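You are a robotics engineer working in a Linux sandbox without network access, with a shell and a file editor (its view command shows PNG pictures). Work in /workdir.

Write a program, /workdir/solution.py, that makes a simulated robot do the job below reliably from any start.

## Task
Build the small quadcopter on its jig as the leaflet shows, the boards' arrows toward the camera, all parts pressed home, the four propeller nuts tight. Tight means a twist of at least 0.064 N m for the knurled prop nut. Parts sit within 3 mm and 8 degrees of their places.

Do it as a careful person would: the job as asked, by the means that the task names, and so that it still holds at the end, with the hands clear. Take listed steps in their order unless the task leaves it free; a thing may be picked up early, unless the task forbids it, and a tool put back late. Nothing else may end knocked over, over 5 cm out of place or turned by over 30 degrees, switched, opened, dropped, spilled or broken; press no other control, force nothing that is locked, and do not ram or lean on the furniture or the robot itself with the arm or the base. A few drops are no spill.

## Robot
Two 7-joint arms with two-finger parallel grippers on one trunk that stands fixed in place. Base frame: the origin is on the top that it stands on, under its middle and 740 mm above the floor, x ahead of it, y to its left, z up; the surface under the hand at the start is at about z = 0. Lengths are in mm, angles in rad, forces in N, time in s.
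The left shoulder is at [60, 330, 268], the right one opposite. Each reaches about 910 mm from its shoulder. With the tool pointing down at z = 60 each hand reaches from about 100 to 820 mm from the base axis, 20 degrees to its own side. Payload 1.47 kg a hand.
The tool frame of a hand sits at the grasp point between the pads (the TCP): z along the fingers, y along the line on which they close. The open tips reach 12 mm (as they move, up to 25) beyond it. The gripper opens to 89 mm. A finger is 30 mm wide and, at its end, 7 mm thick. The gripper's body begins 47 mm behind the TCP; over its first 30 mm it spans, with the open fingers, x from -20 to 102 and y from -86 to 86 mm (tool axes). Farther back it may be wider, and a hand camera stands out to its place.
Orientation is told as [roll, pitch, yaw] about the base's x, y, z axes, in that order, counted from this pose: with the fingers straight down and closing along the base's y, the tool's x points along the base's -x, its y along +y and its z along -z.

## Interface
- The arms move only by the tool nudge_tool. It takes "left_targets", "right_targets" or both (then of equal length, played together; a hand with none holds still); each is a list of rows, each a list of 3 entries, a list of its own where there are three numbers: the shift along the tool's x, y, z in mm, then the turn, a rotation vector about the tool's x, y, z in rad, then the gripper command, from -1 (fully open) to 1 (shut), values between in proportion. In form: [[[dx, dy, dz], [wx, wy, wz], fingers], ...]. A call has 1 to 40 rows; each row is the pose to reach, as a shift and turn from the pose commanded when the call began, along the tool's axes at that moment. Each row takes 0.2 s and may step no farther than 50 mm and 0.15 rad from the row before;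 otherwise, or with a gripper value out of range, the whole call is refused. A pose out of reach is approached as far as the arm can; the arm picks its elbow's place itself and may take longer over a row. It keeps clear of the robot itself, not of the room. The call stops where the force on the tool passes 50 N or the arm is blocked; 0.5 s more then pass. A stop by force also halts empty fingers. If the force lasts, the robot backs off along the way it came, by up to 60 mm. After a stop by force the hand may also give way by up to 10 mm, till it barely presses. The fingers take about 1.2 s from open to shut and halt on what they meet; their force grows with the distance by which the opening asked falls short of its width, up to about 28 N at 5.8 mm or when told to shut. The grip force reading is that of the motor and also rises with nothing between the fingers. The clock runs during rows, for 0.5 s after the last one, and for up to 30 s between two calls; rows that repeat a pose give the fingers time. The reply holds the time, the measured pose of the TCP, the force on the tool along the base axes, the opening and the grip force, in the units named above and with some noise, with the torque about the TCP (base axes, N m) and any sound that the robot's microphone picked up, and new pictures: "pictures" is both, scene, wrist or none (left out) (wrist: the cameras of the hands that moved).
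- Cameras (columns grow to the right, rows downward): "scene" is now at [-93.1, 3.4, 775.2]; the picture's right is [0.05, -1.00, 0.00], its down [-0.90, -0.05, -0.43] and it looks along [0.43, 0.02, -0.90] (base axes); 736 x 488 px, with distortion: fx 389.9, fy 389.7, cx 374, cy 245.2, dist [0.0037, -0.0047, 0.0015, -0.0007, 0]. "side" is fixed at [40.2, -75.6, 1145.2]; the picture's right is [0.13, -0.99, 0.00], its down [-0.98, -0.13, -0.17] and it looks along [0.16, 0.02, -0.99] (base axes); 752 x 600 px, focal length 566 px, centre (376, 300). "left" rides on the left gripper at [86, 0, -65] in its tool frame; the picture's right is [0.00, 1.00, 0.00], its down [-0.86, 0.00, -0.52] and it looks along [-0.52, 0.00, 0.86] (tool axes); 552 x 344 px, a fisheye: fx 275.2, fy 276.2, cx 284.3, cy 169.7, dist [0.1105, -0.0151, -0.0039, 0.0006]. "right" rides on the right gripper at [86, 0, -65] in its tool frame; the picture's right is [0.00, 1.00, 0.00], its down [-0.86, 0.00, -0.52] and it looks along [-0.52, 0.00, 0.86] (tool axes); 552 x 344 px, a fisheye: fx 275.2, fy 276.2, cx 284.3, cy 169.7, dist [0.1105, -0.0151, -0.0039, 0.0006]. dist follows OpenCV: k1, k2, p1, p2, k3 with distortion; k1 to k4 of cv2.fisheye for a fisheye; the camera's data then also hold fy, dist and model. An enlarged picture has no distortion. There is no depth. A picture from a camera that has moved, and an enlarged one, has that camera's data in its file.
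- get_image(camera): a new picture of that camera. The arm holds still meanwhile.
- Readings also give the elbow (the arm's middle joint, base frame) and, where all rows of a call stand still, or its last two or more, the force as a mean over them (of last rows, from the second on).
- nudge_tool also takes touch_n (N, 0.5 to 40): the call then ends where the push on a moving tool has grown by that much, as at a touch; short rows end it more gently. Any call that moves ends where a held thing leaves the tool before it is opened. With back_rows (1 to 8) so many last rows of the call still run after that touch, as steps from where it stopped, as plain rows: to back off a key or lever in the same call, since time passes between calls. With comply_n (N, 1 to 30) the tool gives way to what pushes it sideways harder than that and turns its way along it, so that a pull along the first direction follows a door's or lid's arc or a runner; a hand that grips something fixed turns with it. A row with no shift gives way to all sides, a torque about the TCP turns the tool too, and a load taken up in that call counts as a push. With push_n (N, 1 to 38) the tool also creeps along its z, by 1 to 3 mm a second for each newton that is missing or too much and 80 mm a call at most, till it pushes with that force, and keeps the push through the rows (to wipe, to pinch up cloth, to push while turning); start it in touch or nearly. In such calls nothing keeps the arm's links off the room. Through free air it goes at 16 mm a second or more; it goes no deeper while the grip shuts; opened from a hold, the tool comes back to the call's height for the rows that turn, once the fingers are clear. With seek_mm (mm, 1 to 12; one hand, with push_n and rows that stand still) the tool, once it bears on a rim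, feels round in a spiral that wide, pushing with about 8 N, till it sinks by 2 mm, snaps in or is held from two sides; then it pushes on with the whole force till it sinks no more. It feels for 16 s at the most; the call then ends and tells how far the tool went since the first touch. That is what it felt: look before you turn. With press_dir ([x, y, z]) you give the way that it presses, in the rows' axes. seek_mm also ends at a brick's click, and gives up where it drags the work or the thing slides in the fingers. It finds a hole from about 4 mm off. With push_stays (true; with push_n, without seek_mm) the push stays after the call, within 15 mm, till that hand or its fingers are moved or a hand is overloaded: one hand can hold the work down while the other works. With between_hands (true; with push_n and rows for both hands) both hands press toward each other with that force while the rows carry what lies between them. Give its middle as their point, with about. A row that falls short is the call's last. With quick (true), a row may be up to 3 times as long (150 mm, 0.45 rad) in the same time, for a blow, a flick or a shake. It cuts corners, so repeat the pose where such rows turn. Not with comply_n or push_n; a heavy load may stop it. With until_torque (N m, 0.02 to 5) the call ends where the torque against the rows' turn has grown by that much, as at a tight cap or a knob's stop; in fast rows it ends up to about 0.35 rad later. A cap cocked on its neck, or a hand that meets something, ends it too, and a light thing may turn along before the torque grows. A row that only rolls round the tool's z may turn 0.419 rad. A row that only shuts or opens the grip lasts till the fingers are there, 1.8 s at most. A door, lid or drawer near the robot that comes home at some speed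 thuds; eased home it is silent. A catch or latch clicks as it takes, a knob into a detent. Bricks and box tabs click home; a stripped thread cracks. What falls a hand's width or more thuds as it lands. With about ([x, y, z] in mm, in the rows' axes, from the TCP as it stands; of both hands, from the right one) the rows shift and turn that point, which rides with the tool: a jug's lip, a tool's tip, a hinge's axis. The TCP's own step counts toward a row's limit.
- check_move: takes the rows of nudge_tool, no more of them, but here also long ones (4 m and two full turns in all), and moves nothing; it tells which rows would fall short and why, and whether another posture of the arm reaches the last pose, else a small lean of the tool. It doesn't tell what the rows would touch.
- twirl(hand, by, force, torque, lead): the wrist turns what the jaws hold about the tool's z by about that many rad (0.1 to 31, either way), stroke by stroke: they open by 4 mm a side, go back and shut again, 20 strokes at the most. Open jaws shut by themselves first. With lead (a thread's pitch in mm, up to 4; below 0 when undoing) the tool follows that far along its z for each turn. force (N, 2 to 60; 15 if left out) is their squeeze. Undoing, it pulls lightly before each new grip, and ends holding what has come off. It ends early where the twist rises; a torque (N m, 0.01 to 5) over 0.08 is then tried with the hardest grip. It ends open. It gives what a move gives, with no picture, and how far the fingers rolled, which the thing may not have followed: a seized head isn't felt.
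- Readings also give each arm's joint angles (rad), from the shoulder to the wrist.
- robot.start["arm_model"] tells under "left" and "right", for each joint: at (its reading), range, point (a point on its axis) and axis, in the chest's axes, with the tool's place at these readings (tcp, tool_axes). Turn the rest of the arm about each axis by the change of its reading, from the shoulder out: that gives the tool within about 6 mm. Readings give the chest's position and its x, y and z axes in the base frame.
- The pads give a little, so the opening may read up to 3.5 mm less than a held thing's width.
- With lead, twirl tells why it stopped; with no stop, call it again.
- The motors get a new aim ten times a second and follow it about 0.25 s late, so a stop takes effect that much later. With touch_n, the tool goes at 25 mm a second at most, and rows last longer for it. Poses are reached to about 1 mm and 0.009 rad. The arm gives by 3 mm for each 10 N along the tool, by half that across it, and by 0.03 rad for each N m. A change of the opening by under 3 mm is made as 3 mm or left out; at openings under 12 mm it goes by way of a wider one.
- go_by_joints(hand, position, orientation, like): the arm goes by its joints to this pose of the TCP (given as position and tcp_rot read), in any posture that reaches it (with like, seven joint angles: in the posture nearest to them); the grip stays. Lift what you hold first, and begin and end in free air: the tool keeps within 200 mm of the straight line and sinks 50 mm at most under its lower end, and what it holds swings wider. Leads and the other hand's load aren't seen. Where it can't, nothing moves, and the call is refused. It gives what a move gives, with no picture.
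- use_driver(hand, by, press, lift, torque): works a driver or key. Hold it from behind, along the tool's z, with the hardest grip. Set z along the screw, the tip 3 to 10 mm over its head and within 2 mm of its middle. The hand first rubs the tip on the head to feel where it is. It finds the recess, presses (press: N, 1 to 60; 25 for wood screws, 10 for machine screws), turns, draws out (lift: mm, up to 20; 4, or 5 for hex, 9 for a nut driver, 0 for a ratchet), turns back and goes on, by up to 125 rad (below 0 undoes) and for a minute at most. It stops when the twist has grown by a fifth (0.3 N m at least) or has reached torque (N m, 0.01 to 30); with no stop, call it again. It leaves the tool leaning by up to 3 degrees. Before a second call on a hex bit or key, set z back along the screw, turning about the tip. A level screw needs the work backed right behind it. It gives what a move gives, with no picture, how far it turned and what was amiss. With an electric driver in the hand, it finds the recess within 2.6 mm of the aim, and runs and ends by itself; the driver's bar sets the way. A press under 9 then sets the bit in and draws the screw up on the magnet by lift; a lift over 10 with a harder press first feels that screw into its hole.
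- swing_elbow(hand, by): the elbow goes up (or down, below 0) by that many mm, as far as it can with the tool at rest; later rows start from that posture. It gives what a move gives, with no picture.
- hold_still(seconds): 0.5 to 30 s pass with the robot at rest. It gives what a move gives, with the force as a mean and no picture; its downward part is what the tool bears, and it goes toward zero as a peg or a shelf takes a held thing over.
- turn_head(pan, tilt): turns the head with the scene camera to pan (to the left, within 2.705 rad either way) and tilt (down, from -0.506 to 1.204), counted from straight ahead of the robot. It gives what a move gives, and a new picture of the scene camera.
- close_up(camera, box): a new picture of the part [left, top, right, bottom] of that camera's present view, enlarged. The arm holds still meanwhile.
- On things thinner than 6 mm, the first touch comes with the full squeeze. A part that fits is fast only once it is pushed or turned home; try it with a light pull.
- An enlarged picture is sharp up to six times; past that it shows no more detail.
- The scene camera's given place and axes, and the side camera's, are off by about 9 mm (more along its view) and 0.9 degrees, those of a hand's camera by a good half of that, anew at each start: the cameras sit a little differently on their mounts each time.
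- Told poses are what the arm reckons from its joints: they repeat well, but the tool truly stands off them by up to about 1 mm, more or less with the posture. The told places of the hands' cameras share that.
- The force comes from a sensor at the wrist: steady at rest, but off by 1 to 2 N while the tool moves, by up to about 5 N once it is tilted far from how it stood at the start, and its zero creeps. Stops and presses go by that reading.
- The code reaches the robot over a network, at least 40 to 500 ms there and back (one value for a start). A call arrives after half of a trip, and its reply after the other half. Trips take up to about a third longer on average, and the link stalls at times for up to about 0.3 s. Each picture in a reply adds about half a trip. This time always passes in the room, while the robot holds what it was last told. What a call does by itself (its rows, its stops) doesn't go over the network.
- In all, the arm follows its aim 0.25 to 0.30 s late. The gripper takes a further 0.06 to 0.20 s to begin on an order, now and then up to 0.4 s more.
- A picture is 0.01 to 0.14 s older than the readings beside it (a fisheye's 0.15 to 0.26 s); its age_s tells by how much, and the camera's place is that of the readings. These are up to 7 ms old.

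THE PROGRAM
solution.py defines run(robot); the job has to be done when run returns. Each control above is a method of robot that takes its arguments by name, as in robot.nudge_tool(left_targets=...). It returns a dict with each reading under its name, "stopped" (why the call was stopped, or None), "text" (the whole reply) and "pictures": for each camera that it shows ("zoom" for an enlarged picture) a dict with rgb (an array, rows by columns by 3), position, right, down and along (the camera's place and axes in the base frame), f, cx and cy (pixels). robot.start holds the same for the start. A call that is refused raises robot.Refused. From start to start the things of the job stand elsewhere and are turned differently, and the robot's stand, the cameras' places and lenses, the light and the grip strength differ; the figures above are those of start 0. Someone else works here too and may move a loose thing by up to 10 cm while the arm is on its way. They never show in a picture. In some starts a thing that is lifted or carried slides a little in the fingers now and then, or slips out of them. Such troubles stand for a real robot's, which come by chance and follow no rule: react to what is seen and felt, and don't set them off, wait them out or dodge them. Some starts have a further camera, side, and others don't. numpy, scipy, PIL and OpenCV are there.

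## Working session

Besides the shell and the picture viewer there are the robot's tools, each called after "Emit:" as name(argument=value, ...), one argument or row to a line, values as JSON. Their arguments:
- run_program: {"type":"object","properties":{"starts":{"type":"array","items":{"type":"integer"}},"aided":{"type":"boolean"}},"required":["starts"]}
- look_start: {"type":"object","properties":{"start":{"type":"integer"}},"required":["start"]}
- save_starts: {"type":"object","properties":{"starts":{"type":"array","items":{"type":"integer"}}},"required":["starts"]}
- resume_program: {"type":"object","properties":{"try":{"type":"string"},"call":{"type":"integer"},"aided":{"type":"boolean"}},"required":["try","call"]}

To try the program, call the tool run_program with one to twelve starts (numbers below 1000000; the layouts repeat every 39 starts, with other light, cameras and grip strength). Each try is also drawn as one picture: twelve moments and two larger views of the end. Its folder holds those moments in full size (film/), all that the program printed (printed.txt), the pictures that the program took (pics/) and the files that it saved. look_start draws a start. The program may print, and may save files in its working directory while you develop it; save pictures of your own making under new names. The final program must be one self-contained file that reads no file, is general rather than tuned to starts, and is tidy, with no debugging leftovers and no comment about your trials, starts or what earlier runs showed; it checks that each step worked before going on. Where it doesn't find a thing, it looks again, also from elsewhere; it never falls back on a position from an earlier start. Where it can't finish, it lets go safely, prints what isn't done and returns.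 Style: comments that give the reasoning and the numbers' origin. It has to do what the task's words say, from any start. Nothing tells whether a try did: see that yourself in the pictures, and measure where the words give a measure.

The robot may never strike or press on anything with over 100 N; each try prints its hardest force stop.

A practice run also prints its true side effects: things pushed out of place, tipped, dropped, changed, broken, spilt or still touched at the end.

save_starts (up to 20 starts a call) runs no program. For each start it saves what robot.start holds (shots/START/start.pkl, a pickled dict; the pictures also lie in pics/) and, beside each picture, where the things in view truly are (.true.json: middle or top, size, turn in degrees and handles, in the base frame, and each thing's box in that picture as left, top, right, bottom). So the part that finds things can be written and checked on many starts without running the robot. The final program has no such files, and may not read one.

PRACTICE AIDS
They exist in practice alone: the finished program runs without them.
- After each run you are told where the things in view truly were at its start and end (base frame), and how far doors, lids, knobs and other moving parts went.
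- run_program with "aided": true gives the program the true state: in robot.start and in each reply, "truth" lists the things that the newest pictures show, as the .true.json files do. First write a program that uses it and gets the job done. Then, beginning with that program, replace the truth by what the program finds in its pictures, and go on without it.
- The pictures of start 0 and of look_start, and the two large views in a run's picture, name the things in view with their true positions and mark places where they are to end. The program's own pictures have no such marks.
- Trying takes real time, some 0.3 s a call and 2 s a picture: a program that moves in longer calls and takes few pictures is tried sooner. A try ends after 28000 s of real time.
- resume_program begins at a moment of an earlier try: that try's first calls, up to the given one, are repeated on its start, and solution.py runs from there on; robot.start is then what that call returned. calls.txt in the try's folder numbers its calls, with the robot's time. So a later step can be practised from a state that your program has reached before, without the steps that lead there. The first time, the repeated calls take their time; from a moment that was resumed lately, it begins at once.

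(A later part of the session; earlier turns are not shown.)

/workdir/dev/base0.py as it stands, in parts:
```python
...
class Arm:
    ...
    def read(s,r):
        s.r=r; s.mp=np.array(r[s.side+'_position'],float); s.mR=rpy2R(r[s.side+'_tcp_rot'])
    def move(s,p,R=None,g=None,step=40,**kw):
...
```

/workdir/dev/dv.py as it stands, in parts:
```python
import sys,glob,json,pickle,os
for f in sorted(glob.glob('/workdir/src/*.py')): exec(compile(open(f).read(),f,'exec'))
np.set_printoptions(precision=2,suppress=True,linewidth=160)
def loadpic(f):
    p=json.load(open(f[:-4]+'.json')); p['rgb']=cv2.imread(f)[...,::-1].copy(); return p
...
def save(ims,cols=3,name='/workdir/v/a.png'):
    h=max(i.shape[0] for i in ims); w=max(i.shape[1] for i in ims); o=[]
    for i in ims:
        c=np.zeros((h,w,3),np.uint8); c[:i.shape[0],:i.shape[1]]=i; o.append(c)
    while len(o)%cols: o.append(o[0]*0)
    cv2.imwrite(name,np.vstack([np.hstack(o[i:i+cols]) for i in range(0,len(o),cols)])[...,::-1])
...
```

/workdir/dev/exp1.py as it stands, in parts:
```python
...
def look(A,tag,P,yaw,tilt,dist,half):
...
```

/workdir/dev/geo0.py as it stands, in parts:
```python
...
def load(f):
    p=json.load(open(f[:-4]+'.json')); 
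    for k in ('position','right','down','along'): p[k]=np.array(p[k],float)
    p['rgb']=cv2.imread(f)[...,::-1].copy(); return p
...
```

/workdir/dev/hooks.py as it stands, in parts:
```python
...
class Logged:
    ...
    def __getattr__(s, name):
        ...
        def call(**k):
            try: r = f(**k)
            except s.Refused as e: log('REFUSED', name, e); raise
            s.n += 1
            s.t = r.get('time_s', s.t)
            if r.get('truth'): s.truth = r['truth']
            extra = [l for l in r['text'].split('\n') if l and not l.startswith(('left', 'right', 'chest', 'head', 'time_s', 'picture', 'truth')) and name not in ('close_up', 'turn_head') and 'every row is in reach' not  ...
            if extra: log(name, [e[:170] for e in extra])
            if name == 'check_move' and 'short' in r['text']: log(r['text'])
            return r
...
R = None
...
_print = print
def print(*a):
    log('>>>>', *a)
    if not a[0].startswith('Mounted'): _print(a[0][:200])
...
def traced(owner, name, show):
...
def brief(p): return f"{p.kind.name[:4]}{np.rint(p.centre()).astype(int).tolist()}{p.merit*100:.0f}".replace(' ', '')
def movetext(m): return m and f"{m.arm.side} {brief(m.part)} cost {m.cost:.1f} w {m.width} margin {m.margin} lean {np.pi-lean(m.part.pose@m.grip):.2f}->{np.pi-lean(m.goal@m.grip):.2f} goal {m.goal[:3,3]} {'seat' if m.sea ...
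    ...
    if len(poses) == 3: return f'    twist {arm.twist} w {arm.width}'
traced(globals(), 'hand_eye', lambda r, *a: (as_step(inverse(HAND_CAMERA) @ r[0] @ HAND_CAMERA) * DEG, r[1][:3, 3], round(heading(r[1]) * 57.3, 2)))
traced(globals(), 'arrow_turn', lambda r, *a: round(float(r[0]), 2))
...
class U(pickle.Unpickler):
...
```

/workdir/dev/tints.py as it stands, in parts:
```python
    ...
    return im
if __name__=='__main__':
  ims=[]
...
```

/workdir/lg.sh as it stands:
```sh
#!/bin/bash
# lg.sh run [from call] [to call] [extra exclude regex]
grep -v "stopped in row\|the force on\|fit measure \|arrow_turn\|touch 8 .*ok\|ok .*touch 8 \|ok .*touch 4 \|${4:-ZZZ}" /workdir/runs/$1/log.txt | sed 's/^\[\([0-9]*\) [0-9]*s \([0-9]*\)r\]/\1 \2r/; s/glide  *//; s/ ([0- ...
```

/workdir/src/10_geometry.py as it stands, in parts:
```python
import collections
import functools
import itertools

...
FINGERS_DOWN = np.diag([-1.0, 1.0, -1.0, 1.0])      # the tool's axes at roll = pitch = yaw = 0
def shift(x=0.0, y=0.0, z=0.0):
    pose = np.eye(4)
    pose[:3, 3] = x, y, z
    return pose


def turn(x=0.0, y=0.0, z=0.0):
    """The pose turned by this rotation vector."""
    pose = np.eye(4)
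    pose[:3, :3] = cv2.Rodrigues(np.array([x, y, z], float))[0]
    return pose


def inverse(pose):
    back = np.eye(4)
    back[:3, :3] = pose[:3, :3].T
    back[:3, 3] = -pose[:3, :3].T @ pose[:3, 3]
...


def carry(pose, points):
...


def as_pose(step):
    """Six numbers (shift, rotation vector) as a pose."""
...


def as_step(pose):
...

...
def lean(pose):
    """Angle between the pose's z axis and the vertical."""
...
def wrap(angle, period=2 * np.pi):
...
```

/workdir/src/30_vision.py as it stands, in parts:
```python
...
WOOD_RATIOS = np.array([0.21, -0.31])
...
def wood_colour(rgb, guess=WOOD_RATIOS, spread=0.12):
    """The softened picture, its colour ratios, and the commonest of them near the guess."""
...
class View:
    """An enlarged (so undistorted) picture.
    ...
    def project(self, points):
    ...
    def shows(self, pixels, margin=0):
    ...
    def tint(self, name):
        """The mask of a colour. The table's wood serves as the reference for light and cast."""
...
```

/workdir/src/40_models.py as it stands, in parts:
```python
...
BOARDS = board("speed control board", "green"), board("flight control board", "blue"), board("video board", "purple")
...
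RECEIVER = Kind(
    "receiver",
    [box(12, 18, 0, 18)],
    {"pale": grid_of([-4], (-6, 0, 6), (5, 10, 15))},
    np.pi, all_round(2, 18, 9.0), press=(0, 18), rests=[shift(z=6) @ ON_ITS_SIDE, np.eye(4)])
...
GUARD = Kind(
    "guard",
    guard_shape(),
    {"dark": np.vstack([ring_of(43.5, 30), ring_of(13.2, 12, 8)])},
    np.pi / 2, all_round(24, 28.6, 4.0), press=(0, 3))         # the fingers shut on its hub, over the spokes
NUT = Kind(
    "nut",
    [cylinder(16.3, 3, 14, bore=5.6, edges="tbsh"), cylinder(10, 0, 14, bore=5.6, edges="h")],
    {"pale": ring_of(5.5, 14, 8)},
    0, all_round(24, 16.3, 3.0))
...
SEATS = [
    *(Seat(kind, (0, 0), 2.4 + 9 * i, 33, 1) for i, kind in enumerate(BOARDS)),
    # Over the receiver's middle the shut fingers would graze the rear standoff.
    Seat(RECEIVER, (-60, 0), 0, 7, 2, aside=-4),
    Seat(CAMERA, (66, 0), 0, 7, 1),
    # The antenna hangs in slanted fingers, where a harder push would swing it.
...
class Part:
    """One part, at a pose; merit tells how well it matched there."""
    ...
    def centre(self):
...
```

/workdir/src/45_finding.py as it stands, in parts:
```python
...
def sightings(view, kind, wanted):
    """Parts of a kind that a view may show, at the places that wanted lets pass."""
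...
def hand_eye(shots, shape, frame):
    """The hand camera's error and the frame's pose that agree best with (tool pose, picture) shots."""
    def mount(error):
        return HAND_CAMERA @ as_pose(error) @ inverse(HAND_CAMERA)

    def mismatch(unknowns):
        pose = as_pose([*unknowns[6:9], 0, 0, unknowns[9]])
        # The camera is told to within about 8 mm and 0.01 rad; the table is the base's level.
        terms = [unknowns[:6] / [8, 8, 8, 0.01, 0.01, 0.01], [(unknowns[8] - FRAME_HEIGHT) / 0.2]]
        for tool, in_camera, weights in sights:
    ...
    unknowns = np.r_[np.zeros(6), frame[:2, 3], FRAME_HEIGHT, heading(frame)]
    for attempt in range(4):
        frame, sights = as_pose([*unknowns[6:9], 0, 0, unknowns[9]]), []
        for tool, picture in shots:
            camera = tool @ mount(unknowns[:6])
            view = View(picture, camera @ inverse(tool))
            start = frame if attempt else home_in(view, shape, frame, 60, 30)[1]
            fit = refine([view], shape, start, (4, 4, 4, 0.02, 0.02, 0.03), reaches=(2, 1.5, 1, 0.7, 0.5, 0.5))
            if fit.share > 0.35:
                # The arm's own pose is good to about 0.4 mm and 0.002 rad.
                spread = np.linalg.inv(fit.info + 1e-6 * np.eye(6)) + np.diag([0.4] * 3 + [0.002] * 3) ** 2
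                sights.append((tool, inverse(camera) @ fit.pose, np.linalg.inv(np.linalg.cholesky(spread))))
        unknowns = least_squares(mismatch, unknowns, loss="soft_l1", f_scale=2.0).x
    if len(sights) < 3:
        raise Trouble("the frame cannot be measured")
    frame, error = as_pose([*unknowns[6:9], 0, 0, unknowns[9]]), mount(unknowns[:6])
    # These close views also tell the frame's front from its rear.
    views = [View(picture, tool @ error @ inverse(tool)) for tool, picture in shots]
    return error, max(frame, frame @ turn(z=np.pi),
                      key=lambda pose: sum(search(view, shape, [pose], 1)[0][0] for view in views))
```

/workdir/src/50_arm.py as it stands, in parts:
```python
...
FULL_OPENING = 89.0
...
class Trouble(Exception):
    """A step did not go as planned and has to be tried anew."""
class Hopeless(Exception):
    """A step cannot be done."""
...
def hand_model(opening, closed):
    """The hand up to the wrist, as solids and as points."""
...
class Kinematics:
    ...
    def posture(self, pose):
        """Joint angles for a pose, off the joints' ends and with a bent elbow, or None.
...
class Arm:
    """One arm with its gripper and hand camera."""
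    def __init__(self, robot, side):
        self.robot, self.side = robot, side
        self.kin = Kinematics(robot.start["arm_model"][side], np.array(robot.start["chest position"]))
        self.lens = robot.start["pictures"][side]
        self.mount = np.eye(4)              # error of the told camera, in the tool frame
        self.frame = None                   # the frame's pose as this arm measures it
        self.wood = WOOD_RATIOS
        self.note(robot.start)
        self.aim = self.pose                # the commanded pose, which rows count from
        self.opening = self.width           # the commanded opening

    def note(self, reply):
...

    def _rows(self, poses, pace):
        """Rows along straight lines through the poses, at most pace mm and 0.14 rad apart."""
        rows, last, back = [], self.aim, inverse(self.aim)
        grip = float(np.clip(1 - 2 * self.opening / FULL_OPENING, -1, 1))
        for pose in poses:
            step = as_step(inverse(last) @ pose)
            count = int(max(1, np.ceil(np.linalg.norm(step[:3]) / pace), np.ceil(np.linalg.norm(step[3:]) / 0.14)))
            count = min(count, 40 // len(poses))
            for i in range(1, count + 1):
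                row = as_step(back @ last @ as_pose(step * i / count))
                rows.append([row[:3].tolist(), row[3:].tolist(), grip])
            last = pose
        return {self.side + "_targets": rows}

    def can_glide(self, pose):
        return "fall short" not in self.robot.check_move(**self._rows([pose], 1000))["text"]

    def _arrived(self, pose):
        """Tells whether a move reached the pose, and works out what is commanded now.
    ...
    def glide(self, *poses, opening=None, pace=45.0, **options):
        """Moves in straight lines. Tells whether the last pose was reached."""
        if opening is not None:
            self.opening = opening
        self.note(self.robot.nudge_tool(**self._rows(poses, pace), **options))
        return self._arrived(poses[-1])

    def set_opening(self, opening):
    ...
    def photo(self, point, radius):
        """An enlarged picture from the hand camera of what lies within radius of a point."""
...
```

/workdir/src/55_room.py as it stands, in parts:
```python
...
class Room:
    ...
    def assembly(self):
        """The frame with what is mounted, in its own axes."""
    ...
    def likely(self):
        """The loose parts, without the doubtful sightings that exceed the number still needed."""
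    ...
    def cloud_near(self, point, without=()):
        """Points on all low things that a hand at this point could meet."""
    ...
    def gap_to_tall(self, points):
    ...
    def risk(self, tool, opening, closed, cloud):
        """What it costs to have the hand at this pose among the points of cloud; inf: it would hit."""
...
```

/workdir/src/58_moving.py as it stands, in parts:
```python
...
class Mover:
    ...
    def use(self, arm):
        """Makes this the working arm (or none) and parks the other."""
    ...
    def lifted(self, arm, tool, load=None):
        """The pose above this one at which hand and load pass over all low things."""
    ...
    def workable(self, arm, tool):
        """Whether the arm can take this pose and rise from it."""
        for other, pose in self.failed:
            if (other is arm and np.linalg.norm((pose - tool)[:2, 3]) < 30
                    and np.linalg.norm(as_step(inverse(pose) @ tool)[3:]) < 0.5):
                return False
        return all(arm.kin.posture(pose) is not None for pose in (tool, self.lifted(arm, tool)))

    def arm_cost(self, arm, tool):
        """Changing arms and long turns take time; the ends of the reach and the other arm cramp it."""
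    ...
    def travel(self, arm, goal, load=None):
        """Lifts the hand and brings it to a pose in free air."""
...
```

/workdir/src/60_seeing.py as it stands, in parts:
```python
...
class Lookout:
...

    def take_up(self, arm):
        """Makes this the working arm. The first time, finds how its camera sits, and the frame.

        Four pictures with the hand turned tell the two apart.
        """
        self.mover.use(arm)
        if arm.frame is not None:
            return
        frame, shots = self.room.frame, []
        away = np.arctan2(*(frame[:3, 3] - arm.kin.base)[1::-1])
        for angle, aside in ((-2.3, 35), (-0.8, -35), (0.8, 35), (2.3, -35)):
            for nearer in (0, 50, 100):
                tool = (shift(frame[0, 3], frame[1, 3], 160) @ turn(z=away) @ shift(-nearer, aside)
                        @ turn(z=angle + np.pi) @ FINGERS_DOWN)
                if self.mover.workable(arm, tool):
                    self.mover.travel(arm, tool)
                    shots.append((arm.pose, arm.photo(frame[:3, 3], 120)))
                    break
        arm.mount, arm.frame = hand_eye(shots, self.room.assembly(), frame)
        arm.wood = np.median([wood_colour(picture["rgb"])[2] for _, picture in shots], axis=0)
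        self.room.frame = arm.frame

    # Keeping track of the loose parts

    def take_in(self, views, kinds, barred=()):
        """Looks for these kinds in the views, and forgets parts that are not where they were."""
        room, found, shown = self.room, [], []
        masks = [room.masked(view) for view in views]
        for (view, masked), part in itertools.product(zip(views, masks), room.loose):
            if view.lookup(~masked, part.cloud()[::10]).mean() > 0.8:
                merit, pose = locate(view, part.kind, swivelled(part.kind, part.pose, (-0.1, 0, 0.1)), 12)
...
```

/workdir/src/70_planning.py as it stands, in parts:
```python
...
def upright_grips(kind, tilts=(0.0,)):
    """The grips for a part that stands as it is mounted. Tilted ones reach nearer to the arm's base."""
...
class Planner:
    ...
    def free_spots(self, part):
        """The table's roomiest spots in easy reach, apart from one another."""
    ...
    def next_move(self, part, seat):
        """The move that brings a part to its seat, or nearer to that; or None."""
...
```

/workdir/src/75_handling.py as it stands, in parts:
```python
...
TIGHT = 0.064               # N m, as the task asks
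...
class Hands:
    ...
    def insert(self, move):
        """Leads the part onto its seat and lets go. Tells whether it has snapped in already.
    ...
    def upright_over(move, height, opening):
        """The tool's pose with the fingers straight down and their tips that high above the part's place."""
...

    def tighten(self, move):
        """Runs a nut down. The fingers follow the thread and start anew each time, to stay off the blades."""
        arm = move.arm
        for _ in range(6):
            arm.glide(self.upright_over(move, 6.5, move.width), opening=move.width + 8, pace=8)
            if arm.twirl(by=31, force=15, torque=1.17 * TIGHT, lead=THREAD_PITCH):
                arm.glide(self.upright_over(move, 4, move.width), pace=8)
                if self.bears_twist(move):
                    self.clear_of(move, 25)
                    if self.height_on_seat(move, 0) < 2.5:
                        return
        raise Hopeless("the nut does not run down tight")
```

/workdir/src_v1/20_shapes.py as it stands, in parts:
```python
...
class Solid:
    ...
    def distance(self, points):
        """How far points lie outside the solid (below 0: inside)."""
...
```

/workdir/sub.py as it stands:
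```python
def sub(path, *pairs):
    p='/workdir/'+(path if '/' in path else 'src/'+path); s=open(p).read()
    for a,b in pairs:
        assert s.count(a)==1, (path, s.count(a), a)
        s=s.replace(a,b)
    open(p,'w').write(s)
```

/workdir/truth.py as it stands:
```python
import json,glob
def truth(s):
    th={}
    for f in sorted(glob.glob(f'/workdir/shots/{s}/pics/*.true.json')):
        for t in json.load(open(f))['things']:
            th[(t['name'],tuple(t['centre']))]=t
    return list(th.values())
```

```bash
cd /workdir; W=260 ./lg.sh 013_start0 22 104 "fit "; echo; W=260 ./lg.sh 013_start12 | tail -40
```

```text
22 54r hand_eye (array([-3.9 , 3.5 , -1.58, 0.49, 0.08, 0.3 ]), array([344.35, 13.21, 21.4 ]), np.float64(167.6))
22 64r take_in_scene ante[417,-427,12]51 ante[383,-449,7]32 batt[392,-120,12]85 batt[681,401,12]39 came[277,144,10]79 deck[570,239,7]88 flig[68,-219,4]73 guar[434,322,15]85 guar[448,196,15]84 guar[177,169,15]77 guar[290,371,15]68 nut[119,-196,7]87 nut[253,-156
22 64r ==== step 0 speed control board at x 0, y 0 of the frame
24 80r look_round left [ 62. -87. 4.] flig[68,-219,4]73 nut[119,-196,7]87 spee[58,-87,4]73
25 83r next_move left spee[58,-87,4]73 cost 14.2 w 38 margin 5.0 lean 0.00->0.00 goal [344.35 13.21 23.8 ] seat
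28 92r left hand would fall short: row 1 (row 1: the arm would meet the robot's body; short by 37.0 mm and 0.0 rad; no clear posture reaches the last pose from here)
28 92r >>>> Trying anew: the left arm cannot get down to the speed control board.
31 99r look_round left [ 58. -87. 4.] flig[68,-219,4]73 nut[119,-196,7]87 spee[58,-87,4]74
32 104r next_move left spee[57,-87,4]74 cost 15.2 w 38 margin 5.0 lean 0.00->0.00 goal [344.35 13.21 23.8 ] seat
34 108r left hand would fall short: row 1 (row 1: the arm would meet the robot's body; short by 37.0 mm and 0.0 rad; no clear posture reaches the last pose from here)
34 108r >>>> Trying anew: the left arm cannot get down to the speed control board.
37 117r look_round left [ 57. -87. 4.] flig[68,-219,4]73 nut[119,-196,7]87 spee[58,-87,4]80
38 120r next_move right spee[58,-87,4]80 cost 20.7 w 38 margin 5.0 lean 0.00->0.00 goal [344.35 13.21 23.8 ] seat
48 152r hand_eye (array([-1.69, -3.86, 3.07, 0.21, 0.22, 0.06]), array([344.66, 14.18, 21.41]), np.float64(167.47))
51 159r right hand would fall short: row 1 (row 1: the arm would meet the robot's body; short by 37.0 mm and 0.0 rad; no clear posture reaches the last pose from here)
51 159r >>>> Trying anew: the right arm cannot get down to the speed control board.
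55 168r look_round right [ 58. -87. 4.] flig[68,-219,4]73 nut[119,-196,7]87 spee[58,-85,4]80
56 171r next_move right spee[58,-86,4]80 cost 14.4 w 38 margin 5.0 lean 0.00->0.00 goal [344.66 14.18 23.81] seat
60 181r right hand would fall short: row 1 (row 1: the arm would meet the robot's body; short by 37.0 mm and 0.0 rad; no clear posture reaches the last pose from here)
60 181r >>>> Trying anew: the right arm cannot get down to the speed control board.
64 192r look_round right [ 58. -86. 4.] flig[68,-219,4]73 nut[119,-196,7]87 spee[58,-86,4]74
65 196r next_move right spee[58,-86,5]74 cost 6.0 w 38 margin 5.0 lean 0.20->0.20 goal [320. 237. 0.] TABLE
73 214r pick width 38.1 force 27.8
80 241r stop touch 2.5 off [0.34 0.43 1.99] F [0.1, -0.2, 1.4] w 38.1 sq 28.3
86 253r look_round right [320. 237. 4.] guar[448,196,15]84 guar[290,371,15]68 came[277,144,10]79 spee[321,237,4]80
87 256r next_move right spee[321,237,4]80 cost 6.1 w 38 margin 5.0 lean 0.00->0.00 goal [344.66 14.18 23.81] seat
95 269r pick width 38.1 force 28.8
101 298r stop touch 14 off [0.63 0.26 7.16] F [0.4, -0.1, 1.0] w 38.1 sq 27.8
104 304r ==== step 1 flight control board at x 0, y 0 of the frame

174 486r look_round right [ 22. -415. 4.] rece[141,-378,6]32 rece[91,-526,6]43 rece[108,-455,6]43 rece[-31,-322,9]32 rece[-6,-296,6]38 rece[82,-481,9]32 flig[22,-415,4]70 rece[-3,-280,9]43 rece[-10,-317,9]31
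175 489r >>>> Trying anew: the flight control board cannot be gripped.
177 493r look_round right [ 22. -415. 4.] rece[141,-378,6]32 rece[91,-526,6]43 rece[108,-455,6]43 rece[-31,-322,9]32 rece[-6,-296,6]38 rece[82,-481,9]32 rece[-3,-280,9]43 rece[-10,-317,9]31 flig[22,-415,4]73
178 496r >>>> Trying anew: the flight control board cannot be gripped.
180 500r look_round right [ 22. -415. 4.] rece[141,-378,6]32 rece[91,-526,6]43 rece[108,-455,6]43 rece[-31,-322,9]32 rece[-6,-296,6]38 rece[82,-481,9]32 rece[-3,-280,9]43 rece[-10,-317,9]31 flig[22,-415,4]71
181 503r >>>> Trying anew: the flight control board cannot be gripped.
183 507r look_round right [ 22. -415. 4.] rece[141,-378,6]32 rece[91,-526,6]43 rece[108,-455,6]43 rece[-31,-322,9]32 rece[-6,-296,6]38 rece[82,-481,9]32 rece[-3,-280,9]43 rece[-10,-317,9]31 flig[22,-415,4]71
184 510r >>>> Trying anew: the flight control board cannot be gripped.
186 514r look_round right [ 22. -415. 4.] rece[141,-378,6]32 rece[91,-526,6]43 rece[108,-455,6]43 rece[-31,-322,9]32 rece[-6,-296,6]38 rece[82,-481,9]32 rece[-3,-280,9]43 rece[-10,-317,9]31 flig[22,-415,4]72
187 517r >>>> Trying anew: the flight control board cannot be gripped.
189 520r look_round right [ 22. -415. 4.] rece[141,-378,6]32 rece[91,-526,6]43 rece[108,-455,6]43 rece[-31,-322,9]32 rece[-6,-296,6]38 rece[82,-481,9]32 rece[-3,-280,9]43 rece[-10,-317,9]31 flig[22,-415,4]72
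190 523r >>>> Trying anew: the flight control board cannot be gripped.
192 526r look_round right [ 22. -415. 4.] rece[141,-378,6]32 rece[91,-526,6]43 rece[108,-455,6]43 rece[-31,-322,9]32 rece[-6,-296,6]38 rece[82,-481,9]32 rece[-3,-280,9]43 rece[-10,-317,9]31 flig[22,-415,4]72
193 529r >>>> Trying anew: the flight control board cannot be gripped.
195 532r look_round right [ 22. -415. 4.] rece[141,-378,6]32 rece[91,-526,6]43 rece[108,-455,6]43 rece[-31,-322,9]32 rece[-6,-296,6]38 rece[82,-481,9]32 rece[-3,-280,9]43 rece[-10,-317,9]31 flig[22,-415,4]72
196 535r >>>> Trying anew: the flight control board cannot be gripped.
198 539r look_round right [ 22. -415. 4.] rece[141,-378,6]32 rece[91,-526,6]43 rece[108,-455,6]43 rece[-31,-322,9]32 rece[-6,-296,6]38 rece[82,-481,9]32 rece[-3,-280,9]43 rece[-10,-317,9]31 flig[22,-415,4]72
199 542r >>>> Trying anew: the flight control board cannot be gripped.
201 545r look_round right [ 22. -415. 4.] rece[141,-378,6]32 rece[91,-526,6]43 rece[108,-455,6]43 rece[-31,-322,9]32 rece[-6,-296,6]38 rece[82,-481,9]32 rece[-3,-280,9]43 rece[-10,-317,9]31 flig[22,-415,4]72
202 548r >>>> Trying anew: the flight control board cannot be gripped.
204 552r look_round right [ 22. -415. 4.] rece[141,-378,6]32 rece[91,-526,6]43 rece[108,-455,6]43 rece[-31,-322,9]32 rece[-6,-296,6]38 rece[82,-481,9]32 rece[-3,-280,9]43 rece[-10,-317,9]31 flig[22,-415,4]72
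205 554r >>>> Trying anew: the flight control board cannot be gripped.
207 557r look_round right [ 22. -415. 4.] rece[141,-378,6]32 rece[91,-526,6]43 rece[108,-455,6]43 rece[-31,-322,9]32 rece[-6,-296,6]38 rece[82,-481,9]32 rece[-3,-280,9]43 rece[-10,-317,9]31 flig[22,-415,4]72
208 560r >>>> Trying anew: the flight control board cannot be gripped.
210 563r look_round right [ 22. -415. 4.] rece[141,-378,6]32 rece[91,-526,6]43 rece[108,-455,6]43 rece[-31,-322,9]32 rece[-6,-296,6]38 rece[82,-481,9]32 rece[-3,-280,9]43 rece[-10,-317,9]31 flig[22,-415,4]72
211 565r >>>> Trying anew: the flight control board cannot be gripped.
213 569r look_round right [ 22. -415. 4.] rece[141,-378,6]32 rece[91,-526,6]43 rece[108,-455,6]43 rece[-31,-322,9]32 rece[-6,-296,6]38 rece[82,-481,9]32 rece[-3,-280,9]43 rece[-10,-317,9]31 flig[22,-415,4]72
214 571r >>>> Trying anew: the flight control board cannot be gripped.
216 574r look_round right [ 22. -415. 4.] rece[141,-378,6]32 rece[91,-526,6]43 rece[108,-455,6]43 rece[-31,-322,9]32 rece[-6,-296,6]38 rece[82,-481,9]32 rece[-3,-280,9]43 rece[-10,-317,9]31 flig[22,-415,4]72
217 577r >>>> Trying anew: the flight control board cannot be gripped.
219 580r look_round right [ 22. -415. 4.] rece[141,-378,6]32 rece[91,-526,6]43 rece[108,-455,6]43 rece[-31,-322,9]32 rece[-6,-296,6]38 rece[82,-481,9]32 rece[-3,-280,9]43 rece[-10,-317,9]31 flig[22,-415,4]71
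220 582r >>>> Trying anew: the flight control board cannot be gripped.
222 585r look_round right [ 22. -415. 4.] rece[141,-378,6]32 rece[91,-526,6]43 rece[108,-455,6]43 rece[-31,-322,9]32 rece[-6,-296,6]38 rece[82,-481,9]32 rece[-3,-280,9]43 rece[-10,-317,9]31 flig[22,-415,4]72
223 588r >>>> Trying anew: the flight control board cannot be gripped.
225 591r look_round right [ 22. -415. 4.] rece[141,-378,6]32 rece[91,-526,6]43 rece[108,-455,6]43 rece[-31,-322,9]32 rece[-6,-296,6]38 rece[82,-481,9]32 rece[-3,-280,9]43 rece[-10,-317,9]31 flig[22,-415,4]71
226 594r >>>> Trying anew: the flight control board cannot be gripped.
228 597r look_round right [ 22. -415. 4.] rece[141,-378,6]32 rece[91,-526,6]43 rece[108,-455,6]43 rece[-31,-322,9]32 rece[-6,-296,6]38 rece[82,-481,9]32 rece[-3,-280,9]43 rece[-10,-317,9]31 flig[22,-415,4]71
229 599r >>>> Trying anew: the flight control board cannot be gripped.
229 599r >>>> STOPPING at 1: the flight control board cannot be brought to its seat
230 602r ==== end
```

```bash
cd /workdir; cat > /tmp/e1.py <<'E'
import sys,re; sys.path.insert(0,'/workdir')
from sub import sub
s=open('/workdir/src/60_seeing.py').read()
a=s.index('    def take_up(self, arm):'); b=s.index('    # Keeping track of the loose parts')
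s=s[:a]+'''    def frame_shots(self, arm, height, angles):
        """(tool pose, picture) of the frame with the hand turned by each of these angles."""
        place, shots = self.room.frame[:3, 3], []
        above = shift(*place[:2], height) @ turn(z=np.arctan2(*(place - arm.kin.base)[1::-1]))
        for angle, aside in zip(angles, (35, -35, 35, -35)):
            tools = (above @ shift(-nearer, aside) @ turn(z=angle + np.pi) @ FINGERS_DOWN for nearer in (0, 50, 100))
            for tool in (tool for tool in tools if self.mover.workable(arm, tool)):
                with contextlib.suppress(Trouble):
                    self.mover.travel(arm, tool)
                    shots.append((arm.pose, arm.photo(place, 120)))
                    break
        return shots

    def take_up(self, arm):
        """Makes this the working arm. The first time, finds how its camera sits, and the frame.

        Four pictures with the hand turned tell the two apart; where they fail, four more are taken.
        """
        room = self.room
        self.mover.use(arm)
        if arm.frame is not None:
            return
        shots = self.frame_shots(arm, 160, (-2.3, -0.8, 0.8, 2.3))
        found = (hand_eye(shots, room.assembly(), room.frame)
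                 or hand_eye(shots + self.frame_shots(arm, 210, (1.8, 0.4, -0.4, -1.8)), room.assembly(), room.frame))
        if found is None:
            raise Trouble(f"the {arm.side} hand's camera cannot make out the frame")
        arm.mount, arm.frame = found
        arm.wood = np.median([wood_colour(picture["rgb"])[2] for _, picture in shots], axis=0)
        room.frame = arm.frame

'''+s[b:]
open('/workdir/src/60_seeing.py','w').write(s)
sub('10_geometry.py',('import collections\n','import collections\nimport contextlib\n'))
sub('45_finding.py',
('''    if len(sights) < 3:
        raise Trouble("the frame cannot be measured")
''','''    if len(sights) < 3:
        return None
'''),
('''    """The hand camera's error and the frame's pose that agree best with (tool pose, picture) shots."""''',
'''    """The hand camera's error and the frame's pose that agree best with (tool pose, picture) shots, or None."""'''),
('if fit.share > 0.35:\n                # The arm','if fit.share > 0.45:\n                # The arm'))
sub('50_arm.py',
('''    def _rows(self, poses, pace):
        """Rows along straight lines through the poses, at most pace mm and 0.14 rad apart."""
        rows, last, back = [], self.aim, inverse(self.aim)
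        grip = float(np.clip(1 - 2 * self.opening / FULL_OPENING, -1, 1))
        for pose in poses:
            step = as_step(inverse(last) @ pose)
            count = int(max(1, np.ceil(np.linalg.norm(step[:3]) / pace), np.ceil(np.linalg.norm(step[3:]) / 0.14)))
            count = min(count, 40 // len(poses))
            for i in range(1, count + 1):
                row = as_step(back @ last @ as_pose(step * i / count))
                rows.append([row[:3].tolist(), row[3:].tolist(), grip])
            last = pose
        return {self.side + "_targets": rows}

    def can_glide(self, pose):
        return "fall short" not in self.robot.check_move(**self._rows([pose], 1000))["text"]
''','''    def _rows(self, steps):
        grip = float(np.clip(1 - 2 * self.opening / FULL_OPENING, -1, 1))
        return {self.side + "_targets": [[step[:3].tolist(), step[3:].tolist(), grip] for step in steps]}

    def _line(self, poses, pace):
        """Rows along straight lines through the poses, at most pace mm and 0.14 rad apart."""
        steps, last, back = [], self.aim, inverse(self.aim)
        for pose in poses:
            step = as_step(inverse(last) @ pose)
            count = int(max(1, np.ceil(np.linalg.norm(step[:3]) / pace), np.ceil(np.linalg.norm(step[3:]) / 0.14)))
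            count = min(count, 40 // len(poses))
            steps += [as_step(back @ last @ as_pose(step * i / count)) for i in range(1, count + 1)]
            last = pose
        return self._rows(steps)

    def can_glide(self, pose):
        return "fall short" not in self.robot.check_move(**self._line([pose], 1000))["text"]

    def is_allowed(self, pose):
        """Whether the robot's own check finds any posture for the pose."""
        key = tuple(np.rint(pose[:3] * [20, 20, 20, 0.3]).ravel())
        if key not in self.allowed:
            text = self.robot.check_move(**self._rows([as_step(inverse(self.aim) @ pose)]))["text"]
            self.allowed[key] = "no clear posture" not in text
        return self.allowed[key]
'''),
('self.note(self.robot.nudge_tool(**self._rows(poses, pace), **options))\n        return self._arrived(poses[-1])\n',
'''self.note(self.robot.nudge_tool(**self._line(poses, pace), **options))
        return self._arrived(poses[-1])

    def roll(self, angle, opening, **options):
        """Sets the opening, then rolls about the tool's z in the longest rows allowed for that."""
        self.opening = opening
        angles = np.linspace(0, angle, int(abs(angle) / 0.41) + 2)
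        self.note(self.robot.nudge_tool(**self._rows([np.r_[np.zeros(5), wrap(a)] for a in angles]), **options))
        return self._arrived(self.aim @ turn(z=angle))
'''),
('''        self.wood = WOOD_RATIOS
        self.note''','''        self.wood = WOOD_RATIOS
        self.allowed = {}                   # the robot's answers about poses near its body
        self.note'''))
sub('58_moving.py',
('''        return all(arm.kin.posture(pose) is not None for pose in (tool, self.lifted(arm, tool)))
''','''        poses = tool, self.lifted(arm, tool)
        if any(arm.kin.posture(pose) is None for pose in poses):
            return False
        # The robot keeps a box round the open hand, 135 mm to its corners, off its own body.
        near_body = min(solid.distance(carry(tool, [[0, 0, -60]]))[0] for solid in self.room.robot) < 150
        return not near_body or all(arm.is_allowed(pose) for pose in poses)
'''))
sub('75_handling.py',
('''    def tighten(self, move):
        """Runs a nut down. The fingers follow the thread and start anew each time, to stay off the blades."""
        arm = move.arm
        for _ in range(6):
''','''    def spin(self, move):
        """Runs a nut down five of its six turns, in strokes over most of the last joint's range."""
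        arm, end = move.arm, move.arm.kin.limits[6, 1] - 0.3
        arm.glide(self.upright_over(move, 6.5, move.width), opening=move.width + 8, pace=8)
        for _ in range(int(5.3 * np.pi / end)):
            if not (arm.roll(-end - arm.q[6], move.width + 8) and arm.roll(2 * end, 0, until_torque=TIGHT)):
                break
        arm.roll(-end / 2 - arm.q[6], move.width + 8)

    def tighten(self, move):
        """Tightens a nut. The fingers follow the thread and start anew each time, to stay off the blades."""
        arm = move.arm
        self.spin(move)
        for _ in range(6):
'''))
E
python3 /tmp/e1.py; cat >> dev/hooks.py <<'E'
traced(Arm, 'roll', lambda r, arm, a, o, **k: f'{r} {a:.2f} q {arm.q} at {arm.pose[:3, 3]} F {arm.force} tw {arm.twist} w {arm.width}' if o == 0 or not r else None)
E
sed -i "s/traced(globals(), 'hand_eye', lambda r, \*a: (as_step/traced(globals(), 'hand_eye', lambda r, *a: 'FAILED' if r is None else (as_step/; s/if name == 'check_move' and 'short' in r\['text'\]: log(r\['text'\])/if name == 'check_move' and 'short' in r['text'] and sys._getframe(1).f_code.co_name == 'can_glide': log(r['text'])/; s/and name not in ('close_up', 'turn_head')/and name not in ('close_up', 'turn_head', 'check_move')/" dev/hooks.py
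echo "traced(Arm, 'is_allowed', lambda r, arm, p: None if r else f'NO {arm.side} {p[:3, 3]} z {p[:3, 2]} x {p[:3, 0]}')" >> dev/hooks.py; ./build.sh dev/hooks.py; python3 -c "print(int(5.3*3.14159/2.754))"; ls dev
```

```text
6
ba0.py
base0.py
cal8.py
chroma.py
dv.py
exp1.py
exp2.py
exp3.py
exp4.py
exp5.py
exp6.py
exp7.py
exp8.py
fitframe.py
fitframe2.py
fitparts.py
fitparts2.py
fitparts3.py
frame_fit.pkl
frame_fit2.pkl
frames.pkl
frames.py
geo0.py
grip.py
hooks.py
jig.py
kin0.py
kin1.py
kin2.py
leaf.py
m8.pkl
m_right0.npy
map.py
stats.py
surv.py
t_he.py
tints.py
top0.py
wood.py
```

```bash
cd /workdir; cat dev/surv.py | head -40; python3 - <<'E'
from truth import truth
for t in truth(0): print({k:v for k,v in t.items() if k!='box'})
import pickle; f=pickle.load(open('dev/frames.pkl','rb')); print(type(f), f[0])
print([len(truth(s)) for s in range(39)])
E
```

```text
exec(open('/workdir/dev/dv.py').read())
sys.path.insert(0,'.'); from truth import truth
import time
NAME={'camera':'camera','receiver':'receiver','antenna':'antenna','guard':'propeller guard','nut':'knurled prop nut','deck':'battery deck','battery':'small battery'}
for s in map(int,sys.argv[1:]):
    V=[View(loadpic(f)) for f in sorted(glob.glob(f'runs/007_start{s}/pics/*zoom.png'))]; T=truth(s); t0=time.time()
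    out=[]
    for k in KINDS:
        S=sorted([x for v in V for x in sightings(v,k,lambda p:-50<p[0]<660 and abs(p[1])<700)],key=lambda x:-x[0]); K=[]
        for m,p in S:
            c=carry(p,k.middle)
            if all(np.linalg.norm(c-x[1])>12 for x in K): K.append((m,c))
        tt=[np.array(t['centre']) for t in T if t['name']==NAME.get(k.name,k.name)]
        out.append(k.name[:4]+' '+' '.join(f"{m*100:.0f}{'*' if any(np.linalg.norm((c-x)[:2])<24 for x in tt) else ''}" for m,c in K[:k.count+1]))
    print(s,' | '.join(out),round(time.time()-t0))
{'name': 'speed control board', 'centre': [58.0, -86.0, 5.0], 'size': [38.0, 38.0, 9.0], 'yaw': -132.0, 'tilt': 0, 'foot_top_z': [0.0, 9.0]}
{'name': 'flight control board', 'centre': [64.0, -219.0, 5.0], 'size': [38.0, 38.0, 9.0], 'yaw': 56.0, 'tilt': 0, 'foot_top_z': [0.0, 9.0]}
{'name': 'video board', 'centre': [180.0, -185.0, 5.0], 'size': [38.0, 38.0, 9.0], 'yaw': 27.0, 'tilt': 0, 'foot_top_z': [0.0, 9.0]}
{'name': 'orange propeller', 'centre': [368.0, -204.0, 20.0], 'size': [76.0, 15.0, 9.0], 'yaw': 7.0, 'tilt': 0, 'foot_top_z': [15.0, 24.0]}
{'name': 'teal propeller', 'centre': [381.0, -303.0, 20.0], 'size': [76.0, 15.0, 9.0], 'yaw': 7.0, 'tilt': 0, 'foot_top_z': [15.0, 24.0]}
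{'name': 'orange propeller', 'centre': [387.0, -353.0, 20.0], 'size': [76.0, 15.0, 9.0], 'yaw': 7.0, 'tilt': 0, 'foot_top_z': [15.0, 24.0]}
{'name': 'teal propeller', 'centre': [374.0, -254.0, 20.0], 'size': [76.0, 15.0, 9.0], 'yaw': 7.0, 'tilt': 0, 'foot_top_z': [15.0, 24.0]}
{'name': 'camera', 'centre': [274.0, 144.0, 11.0], 'size': [19.0, 28.0, 21.0], 'yaw': 113.0, 'tilt': 0, 'foot_top_z': [0.0, 21.0]}
{'name': 'receiver', 'centre': [205.0, -15.0, 6.0], 'size': [18.0, 12.0, 18.0], 'yaw': -14.0, 'tilt': 90, 'foot_top_z': [0.0, 12.0]}
{'name': 'battery deck', 'centre': [573.0, 241.0, 7.0], 'size': [36.0, 98.0, 14.0], 'yaw': 2.0, 'tilt': 0, 'foot_top_z': [0.0, 14.0]}
{'name': 'small battery', 'centre': [391.0, -121.0, 12.0], 'size': [30.0, 60.0, 23.0], 'yaw': 172.0, 'tilt': 0, 'foot_top_z': [0.0, 23.0]}
{'name': 'antenna', 'centre': [417.0, -432.0, 12.0], 'size': [17.0, 17.0, 66.0], 'yaw': -65.0, 'tilt': 74, 'foot_top_z': [-9.0, 33.0]}
{'name': 'propeller guard', 'centre': [174.0, 170.0, 15.0], 'size': [88.0, 85.0, 30.0], 'yaw': -81.0, 'tilt': 0, 'foot_top_z': [0.0, 30.0]}
{'name': 'knurled prop nut', 'centre': [197.0, 43.0, 7.0], 'size': [17.0, 16.0, 14.0], 'yaw': -115.0, 'tilt': 0, 'foot_top_z': [0.0, 14.0]}
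{'name': 'propeller guard', 'centre': [288.0, 374.0, 15.0], 'size': [88.0, 85.0, 30.0], 'yaw': 131.0, 'tilt': 0, 'foot_top_z': [0.0, 30.0]}
{'name': 'knurled prop nut', 'centre': [273.0, -215.0, 7.0], 'size': [17.0, 16.0, 14.0], 'yaw': -170.0, 'tilt': 0, 'foot_top_z': [0.0, 14.0]}
<class 'dict'> [[-9.72291737e-01 -2.33770783e-01  0.00000000e+00  3.37737392e+02]
 [ 2.33770783e-01 -9.72291737e-01  0.00000000e+00  2.07229399e+01]
 [ 0.00000000e+00  0.00000000e+00  1.00000000e+00  2.14000000e+01]
 [ 0.00000000e+00  0.00000000e+00  0.00000000e+00  1.00000000e+00]]
[16, 16, 16, 16, 16, 16, 16, 16, 16, 16, 16, 16, 16, 16, 16, 16, 16, 16, 16, 16, 16, 16, 16, 16, 16, 16, 16, 16, 16, 16, 16, 16, 16, 16, 16, 16, 16, 16, 16]
```

```bash
cd /workdir; cat > dev/t_plan.py <<'E'
import sys, os, glob, time
os.chdir('/tmp'); os.makedirs('/tmp/off', exist_ok=True); os.chdir('/tmp/off')
for f in sorted(glob.glob('/workdir/src/*.py')) + ['/workdir/dev/hooks.py']: exec(compile(open(f).read(), f, 'exec'))
sys.path.insert(0, '/workdir'); from truth import truth
NAME = {'camera': 'camera', 'receiver': 'receiver', 'antenna': 'antenna', 'guard': 'propeller guard', 'nut': 'knurled prop nut', 'deck': 'battery deck', 'battery': 'small battery'}
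Arm.is_allowed = lambda s, p: True
def load(run):
    global R
    f = sorted(glob.glob(f'/workdir/runs/{run}/dbg/state_*.pkl'), key=lambda f: int(f.split('_')[-1][:-4]))[0]
    job, i = U(open(f, 'rb')).load(); R = job.lookout.robot; R.t, R.t0 = 0, time.time()
    for a in job.mover.arms: a.allowed = {}
    return job
def simulate(run, verbose=False):
    job = load(run); room, mover, look = job.mover.room, job.mover, job.lookout; s = int(run.split('start')[1]) % 39; T = truth(s); out = []; t0 = time.time()
    # keep what is true, and the sure guards and nuts
    def true(p): return any(t['name'] == NAME.get(p.kind.name, p.kind.name) and np.linalg.norm((p.centre() - t['centre'])[:2]) < 25 for t in T)
    missed = [(t['name'], t['centre']) for t in T if not any(t['name'] == NAME.get(p.kind.name, p.kind.name) and np.linalg.norm((p.centre() - t['centre'])[:2]) < 25 for p in room.loose)]
    ghosts = [brief(p) for p in room.loose if not true(p) and p.merit > 0.5 and p.kind not in (GUARD, NUT)]
    print_ = _print
    print_(run, 'MISSED', missed, 'ghosts', ghosts, 'guards', sum(p.kind is GUARD and p.merit > .55 for p in room.loose), 'nuts', sum(p.kind is NUT and p.merit > .55 for p in room.loose))
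    room.loose = [p for p in room.loose if true(p) or (p.kind in (GUARD, NUT) and p.merit > .55)]
    for p in room.loose: p.merit = max(p.merit, .6)
    look.examine = lambda p: p
    def find(kind):
        k = [p for p in room.loose if p.kind is kind]
        if not k: raise Hopeless('none')
        return min(k, key=lambda part: mover.arm_cost(mover.active or mover.arms[0], part.pose))
    look.find = find
    for seat in SEATS:
        txt = ''
        for _ in range(5):
            t = time.time()
            try: m = job.next_move(seat)
            except Trouble: txt += 'NOPLAN' + brief(find(seat.kind)); room.loose.remove(find(seat.kind)); break
            except Hopeless: txt += '-'; break
            if verbose: print_(movetext(m), round(time.time() - t))
            mover.active = m.arm; m.arm.aim = m.goal @ m.grip
            txt += f"{m.kind.name[:4]}:{m.arm.side[0]}{m.cost:.0f}" + (f"({time.time()-t:.0f}s)" if time.time() - t > 15 else '')
            if m.seat: room.loose.remove(m.part); break
            txt += f"{np.rint(m.part.centre()[:2]).astype(int).tolist()}t{np.pi-lean(m.part.pose@m.grip):.1f}>".replace(' ', '') if m.kind is not RECEIVER or m.cost > 25 else '>'
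            m.part.pose = m.after
        room.mounted.append(Part(seat.kind, seat.poses[0])); out.append(txt)
    print_('   ', ' '.join(out), f'{time.time()-t0:.0f}s', flush=True)
if __name__ == '__main__':
    for run in sys.argv[1:]:
        if run != '-v': simulate(run, '-v' in sys.argv)
E
export OMP_NUM_THREADS=1 OPENBLAS_NUM_THREADS=1; (python3 dev/t_plan.py 014_start39 014_start40 014_start41 014_start42 > /tmp/p1.txt 2>&1 &  python3 dev/t_plan.py 014_start44 014_start45 014_start46 > /tmp/p2.txt 2>&1; wait); cat /tmp/p1.txt /tmp/p2.txt
```

```text
014_start39 MISSED [] ghosts [] guards 4 nuts 4
    spee:l15 flig:r30[63,-219]t0.5>flig:r7 vide:r13[179,-185]t0.2>vide:r6 rece:r6>rece:r5 came:r4 ante:r32[416,-434]t0.3>ante:r3 guar:r5 guar:l7 guar:l6 batt:l0[391,-122]t0.0>guar:l9[174,170]t0.2>guar:l3 teal:l9 oran:l8 teal:r12 oran:r15 nut:r2 nut:r3 nut:r3 nut:r15[114,-197]t0.4>nut:r3 deck:l20[574,240]t0.4>deck:l4 batt:l4 26s
014_start40 MISSED [('propeller guard', [359.0, 472.0, 15.0]), ('propeller guard', [279.0, 609.0, 15.0])] ghosts ['rece[558,20,6]52'] guards 2 nuts 4
    spee:l7 flig:l7 vide:l21[205,337]t0.5>vide:l7 rece:l7>rece:l5 came:l8 ante:l51 guar:l9 guar:l3 - - teal:l8 oran:l8 teal:l8 oran:l10 nut:r13 nut:l6 nut:l2 nut:l2 deck:l8[600,503]t0.0>deck:l2 batt:l41[529,171]t0.5>batt:l4 22s
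014_start41 MISSED [('propeller guard', [206.0, 401.0, 15.0])] ghosts ['rece[623,-58,6]52'] guards 3 nuts 4
    spee:l6 flig:l10 vide:l8 rece:l18>rece:l7>rece:l6>rece:l5 came:l16 nut:r21[168,-222]t0.6>ante:l21 guar:l6 guar:l3 guar:l9[192,189]t0.2>guar:l3 - teal:l11 oran:l9 teal:r11 oran:r12 nut:r2 nut:r4 nut:r9[133,-162]t0.2>nut:r2 nut:r18[192,-364]t0.6>nut:r2 deck:r3 batt:r19 26s
014_start42 MISSED [] ghosts ['rece[717,178,6]63', 'rece[599,168,6]59', 'rece[329,474,6]58', 'rece[317,-465,6]54'] guards 4 nuts 4
    spee:l17 flig:r17 vide:r7 rece:r7>rece:r5 came:r13[157,-198]t0.2>came:r4 ante:r8[250,-162]t0.1>ante:l5 guar:l6 guar:l3 guar:l6 guar:l8[211,201]t0.2>guar:l3 teal:l8 oran:l8 teal:l9 oran:l17 nut:l9 nut:r17[175,-249]t0.4>nut:r3 nut:r15[-5,-225]t0.4>nut:r3 NOPLANnut[82,-242,7]86 deck:l14[552,225]t0.2>deck:l2 batt:l33[481,-74]t0.6>batt:l5 30s
014_start44 MISSED [('propeller guard', [219.0, 510.0, 15.0]), ('propeller guard', [373.0, 600.0, 15.0])] ghosts ['rece[556,22,6]53'] guards 2 nuts 4
    ante:l21[332,-108]t0.3>spee:l17 flig:l7 vide:l8 rece:l9>rece:l6 came:l5 ante:l8 guar:l3 guar:l15[559,634]t0.6>guar:l3 - - teal:l8 oran:l9 teal:l8 oran:l8 nut:l5 nut:l2 nut:l2 nut:l9[201,222]t0.2>nut:l2 deck:l12[625,505]t0.5>deck:l2 batt:l4 28s
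014_start45 MISSED [('propeller guard', [262.0, 656.0, 15.0])] ghosts ['rece[553,22,6]50'] guards 1 nuts 4
    spee:l12 flig:l7 vide:l19[179,275]t0.4>vide:l7 rece:r22>rece:r11>rece:r9 came:r6 ante:l6 guar:l3 guar:l6 - - teal:l9 oran:l13 teal:l8 oran:l8 nut:l2 nut:l3 nut:l8 nut:l5 deck:l27 batt:l37 14s
014_start46 MISSED [('video board', [139.0, -113.0, 5.0]), ('propeller guard', [315.0, 580.0, 15.0])] ghosts ['rece[141,-111,6]56'] guards 3 nuts 4
    spee:l7 flig:r19 - rece:l14>rece:l5 came:l4 ante:l8 guar:l9[529,607]t0.2>guar:l3 guar:l3 guar:l13[231,368]t0.4>guar:l3 - teal:l8 oran:l13 teal:l8 oran:l7 nut:l2 nut:l4 nut:l3 nut:l9[200,227]t0.2>nut:l2 deck:l10[599,475]t0.2>deck:l2 batt:l8 30s
```

```bash
cd /workdir; cat > dev/t2.py <<'E'
__name__='x'; exec(open('/workdir/dev/t_plan.py').read())
job=load('014_start42'); room,mover,pl=job.mover.room,job.mover,job.planner
part=next(p for p in room.loose if p.kind is NUT and abs(p.centre()[0]-82)<8 and p.centre()[1]<-200)
here=room.cloud_near(part.centre(),[part]); _print([brief(p) for p in room.likely()])
import collections
C=collections.Counter()
for g in upright_grips(NUT,(0,.2,.35,.5,.65)):
    tool=part.pose@g.pose; r=room.risk(tool,g.width+10,g.width,here)
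    pts=carry(tool,hand_model(g.width+10,g.width)[1])
    key=(round(np.pi-lean(tool),2),'inf' if r==np.inf else 'ok', 'far' if room.gap_to_tall(pts)<6 else '')
    if r<np.inf: key+=tuple((a.kin.posture(tool) is not None,a.kin.posture(mover.lifted(a,tool)) is not None) for a in mover.arms); _print(key,round(r,1),tool[:3,2],tool[:3,0])
    C[key]+=1
for k in C.items(): _print(k)
_print(list(pl.free_spots(part)))
E
python3 dev/t2.py; cat > dev/t3.py <<'E'
exec(open('/workdir/dev/dv.py').read())
ims=[]
for f in sorted(glob.glob('runs/014_start46/pics/*zoom.png'))[1:10]:
    v=View(loadpic(f),wood=wood_colour(loadpic(sorted(glob.glob('runs/014_start46/pics/*scene.png'))[-1])['rgb'])[2]); px=v.project(np.array([139,-113,5.]))
    if v.shows(px,30):
        u,w=px.astype(int); print(f,[(round(float(p.merit),2),p.centre()) for p in sightings(v,BOARDS[2],lambda p:np.ones(len(p),bool))])
        a=v.rgb[max(0,w-70):w+70,max(0,u-70):u+70]; m=v.tint('purple')[max(0,w-70):w+70,max(0,u-70):u+70]
        ims+=[cv2.resize(a.astype(np.uint8),None,fx=3,fy=3),cv2.resize(np.dstack([m*255]*3).astype(np.uint8),None,fx=3,fy=3)]
save(ims,4)
E
python3 dev/t3.py
```

```text
['deck[552,225,7]88', 'batt[481,-74,12]88', 'guar[491,356,15]86', 'teal[353,-253,20]85', 'oran[347,-302,20]85', 'oran[365,-153,20]84', 'teal[359,-203,20]84', 'spee[248,-281,4]77', 'guar[391,221,15]76', 'guar[211,201,15]73', 'flig[420,-468,4]72', 'ante[250,-162,7]65', 'vide[174,-43,4]63', 'guar[269,352,15]60', 'nut[175,-249,7]89', 'nut[92,-51,7]88', 'rece[165,-121,6]86', 'nut[82,-242,7]86', 'nut[-5,-225,7]85', 'came[157,-198,10]68', 'rece[717,178,6]63', 'rece[599,168,6]59', 'rece[329,474,6]58']
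((np.float64(0.0), 'inf', 'far'), 24)
((np.float64(0.2), 'inf', 'far'), 48)
((np.float64(0.35), 'inf', 'far'), 48)
((np.float64(0.5), 'inf', 'far'), 48)
((np.float64(0.65), 'inf', 'far'), 48)
[array([144.93,  96.16,  -0.  ]), array([379.76, 361.53,  -0.  ]), array([487.77, 138.97,  -0.  ]), array([595.53, 335.56,  -0.  ]), array([293.93, 258.41,  -0.  ])]
runs/014_start46/pics/011_zoom.png [(0.51, array([ 146.88, -112.87,    4.5 ])), (0.07, array([-117.83,  -87.79,    4.5 ])), (0.11, array([-71.28,  -0.87,   4.5 ]))]
runs/014_start46/pics/015_zoom.png [(0.51, array([ 146.62, -112.2 ,    4.5 ])), (0.09, array([-104.75, -119.58,    4.5 ]))]
```

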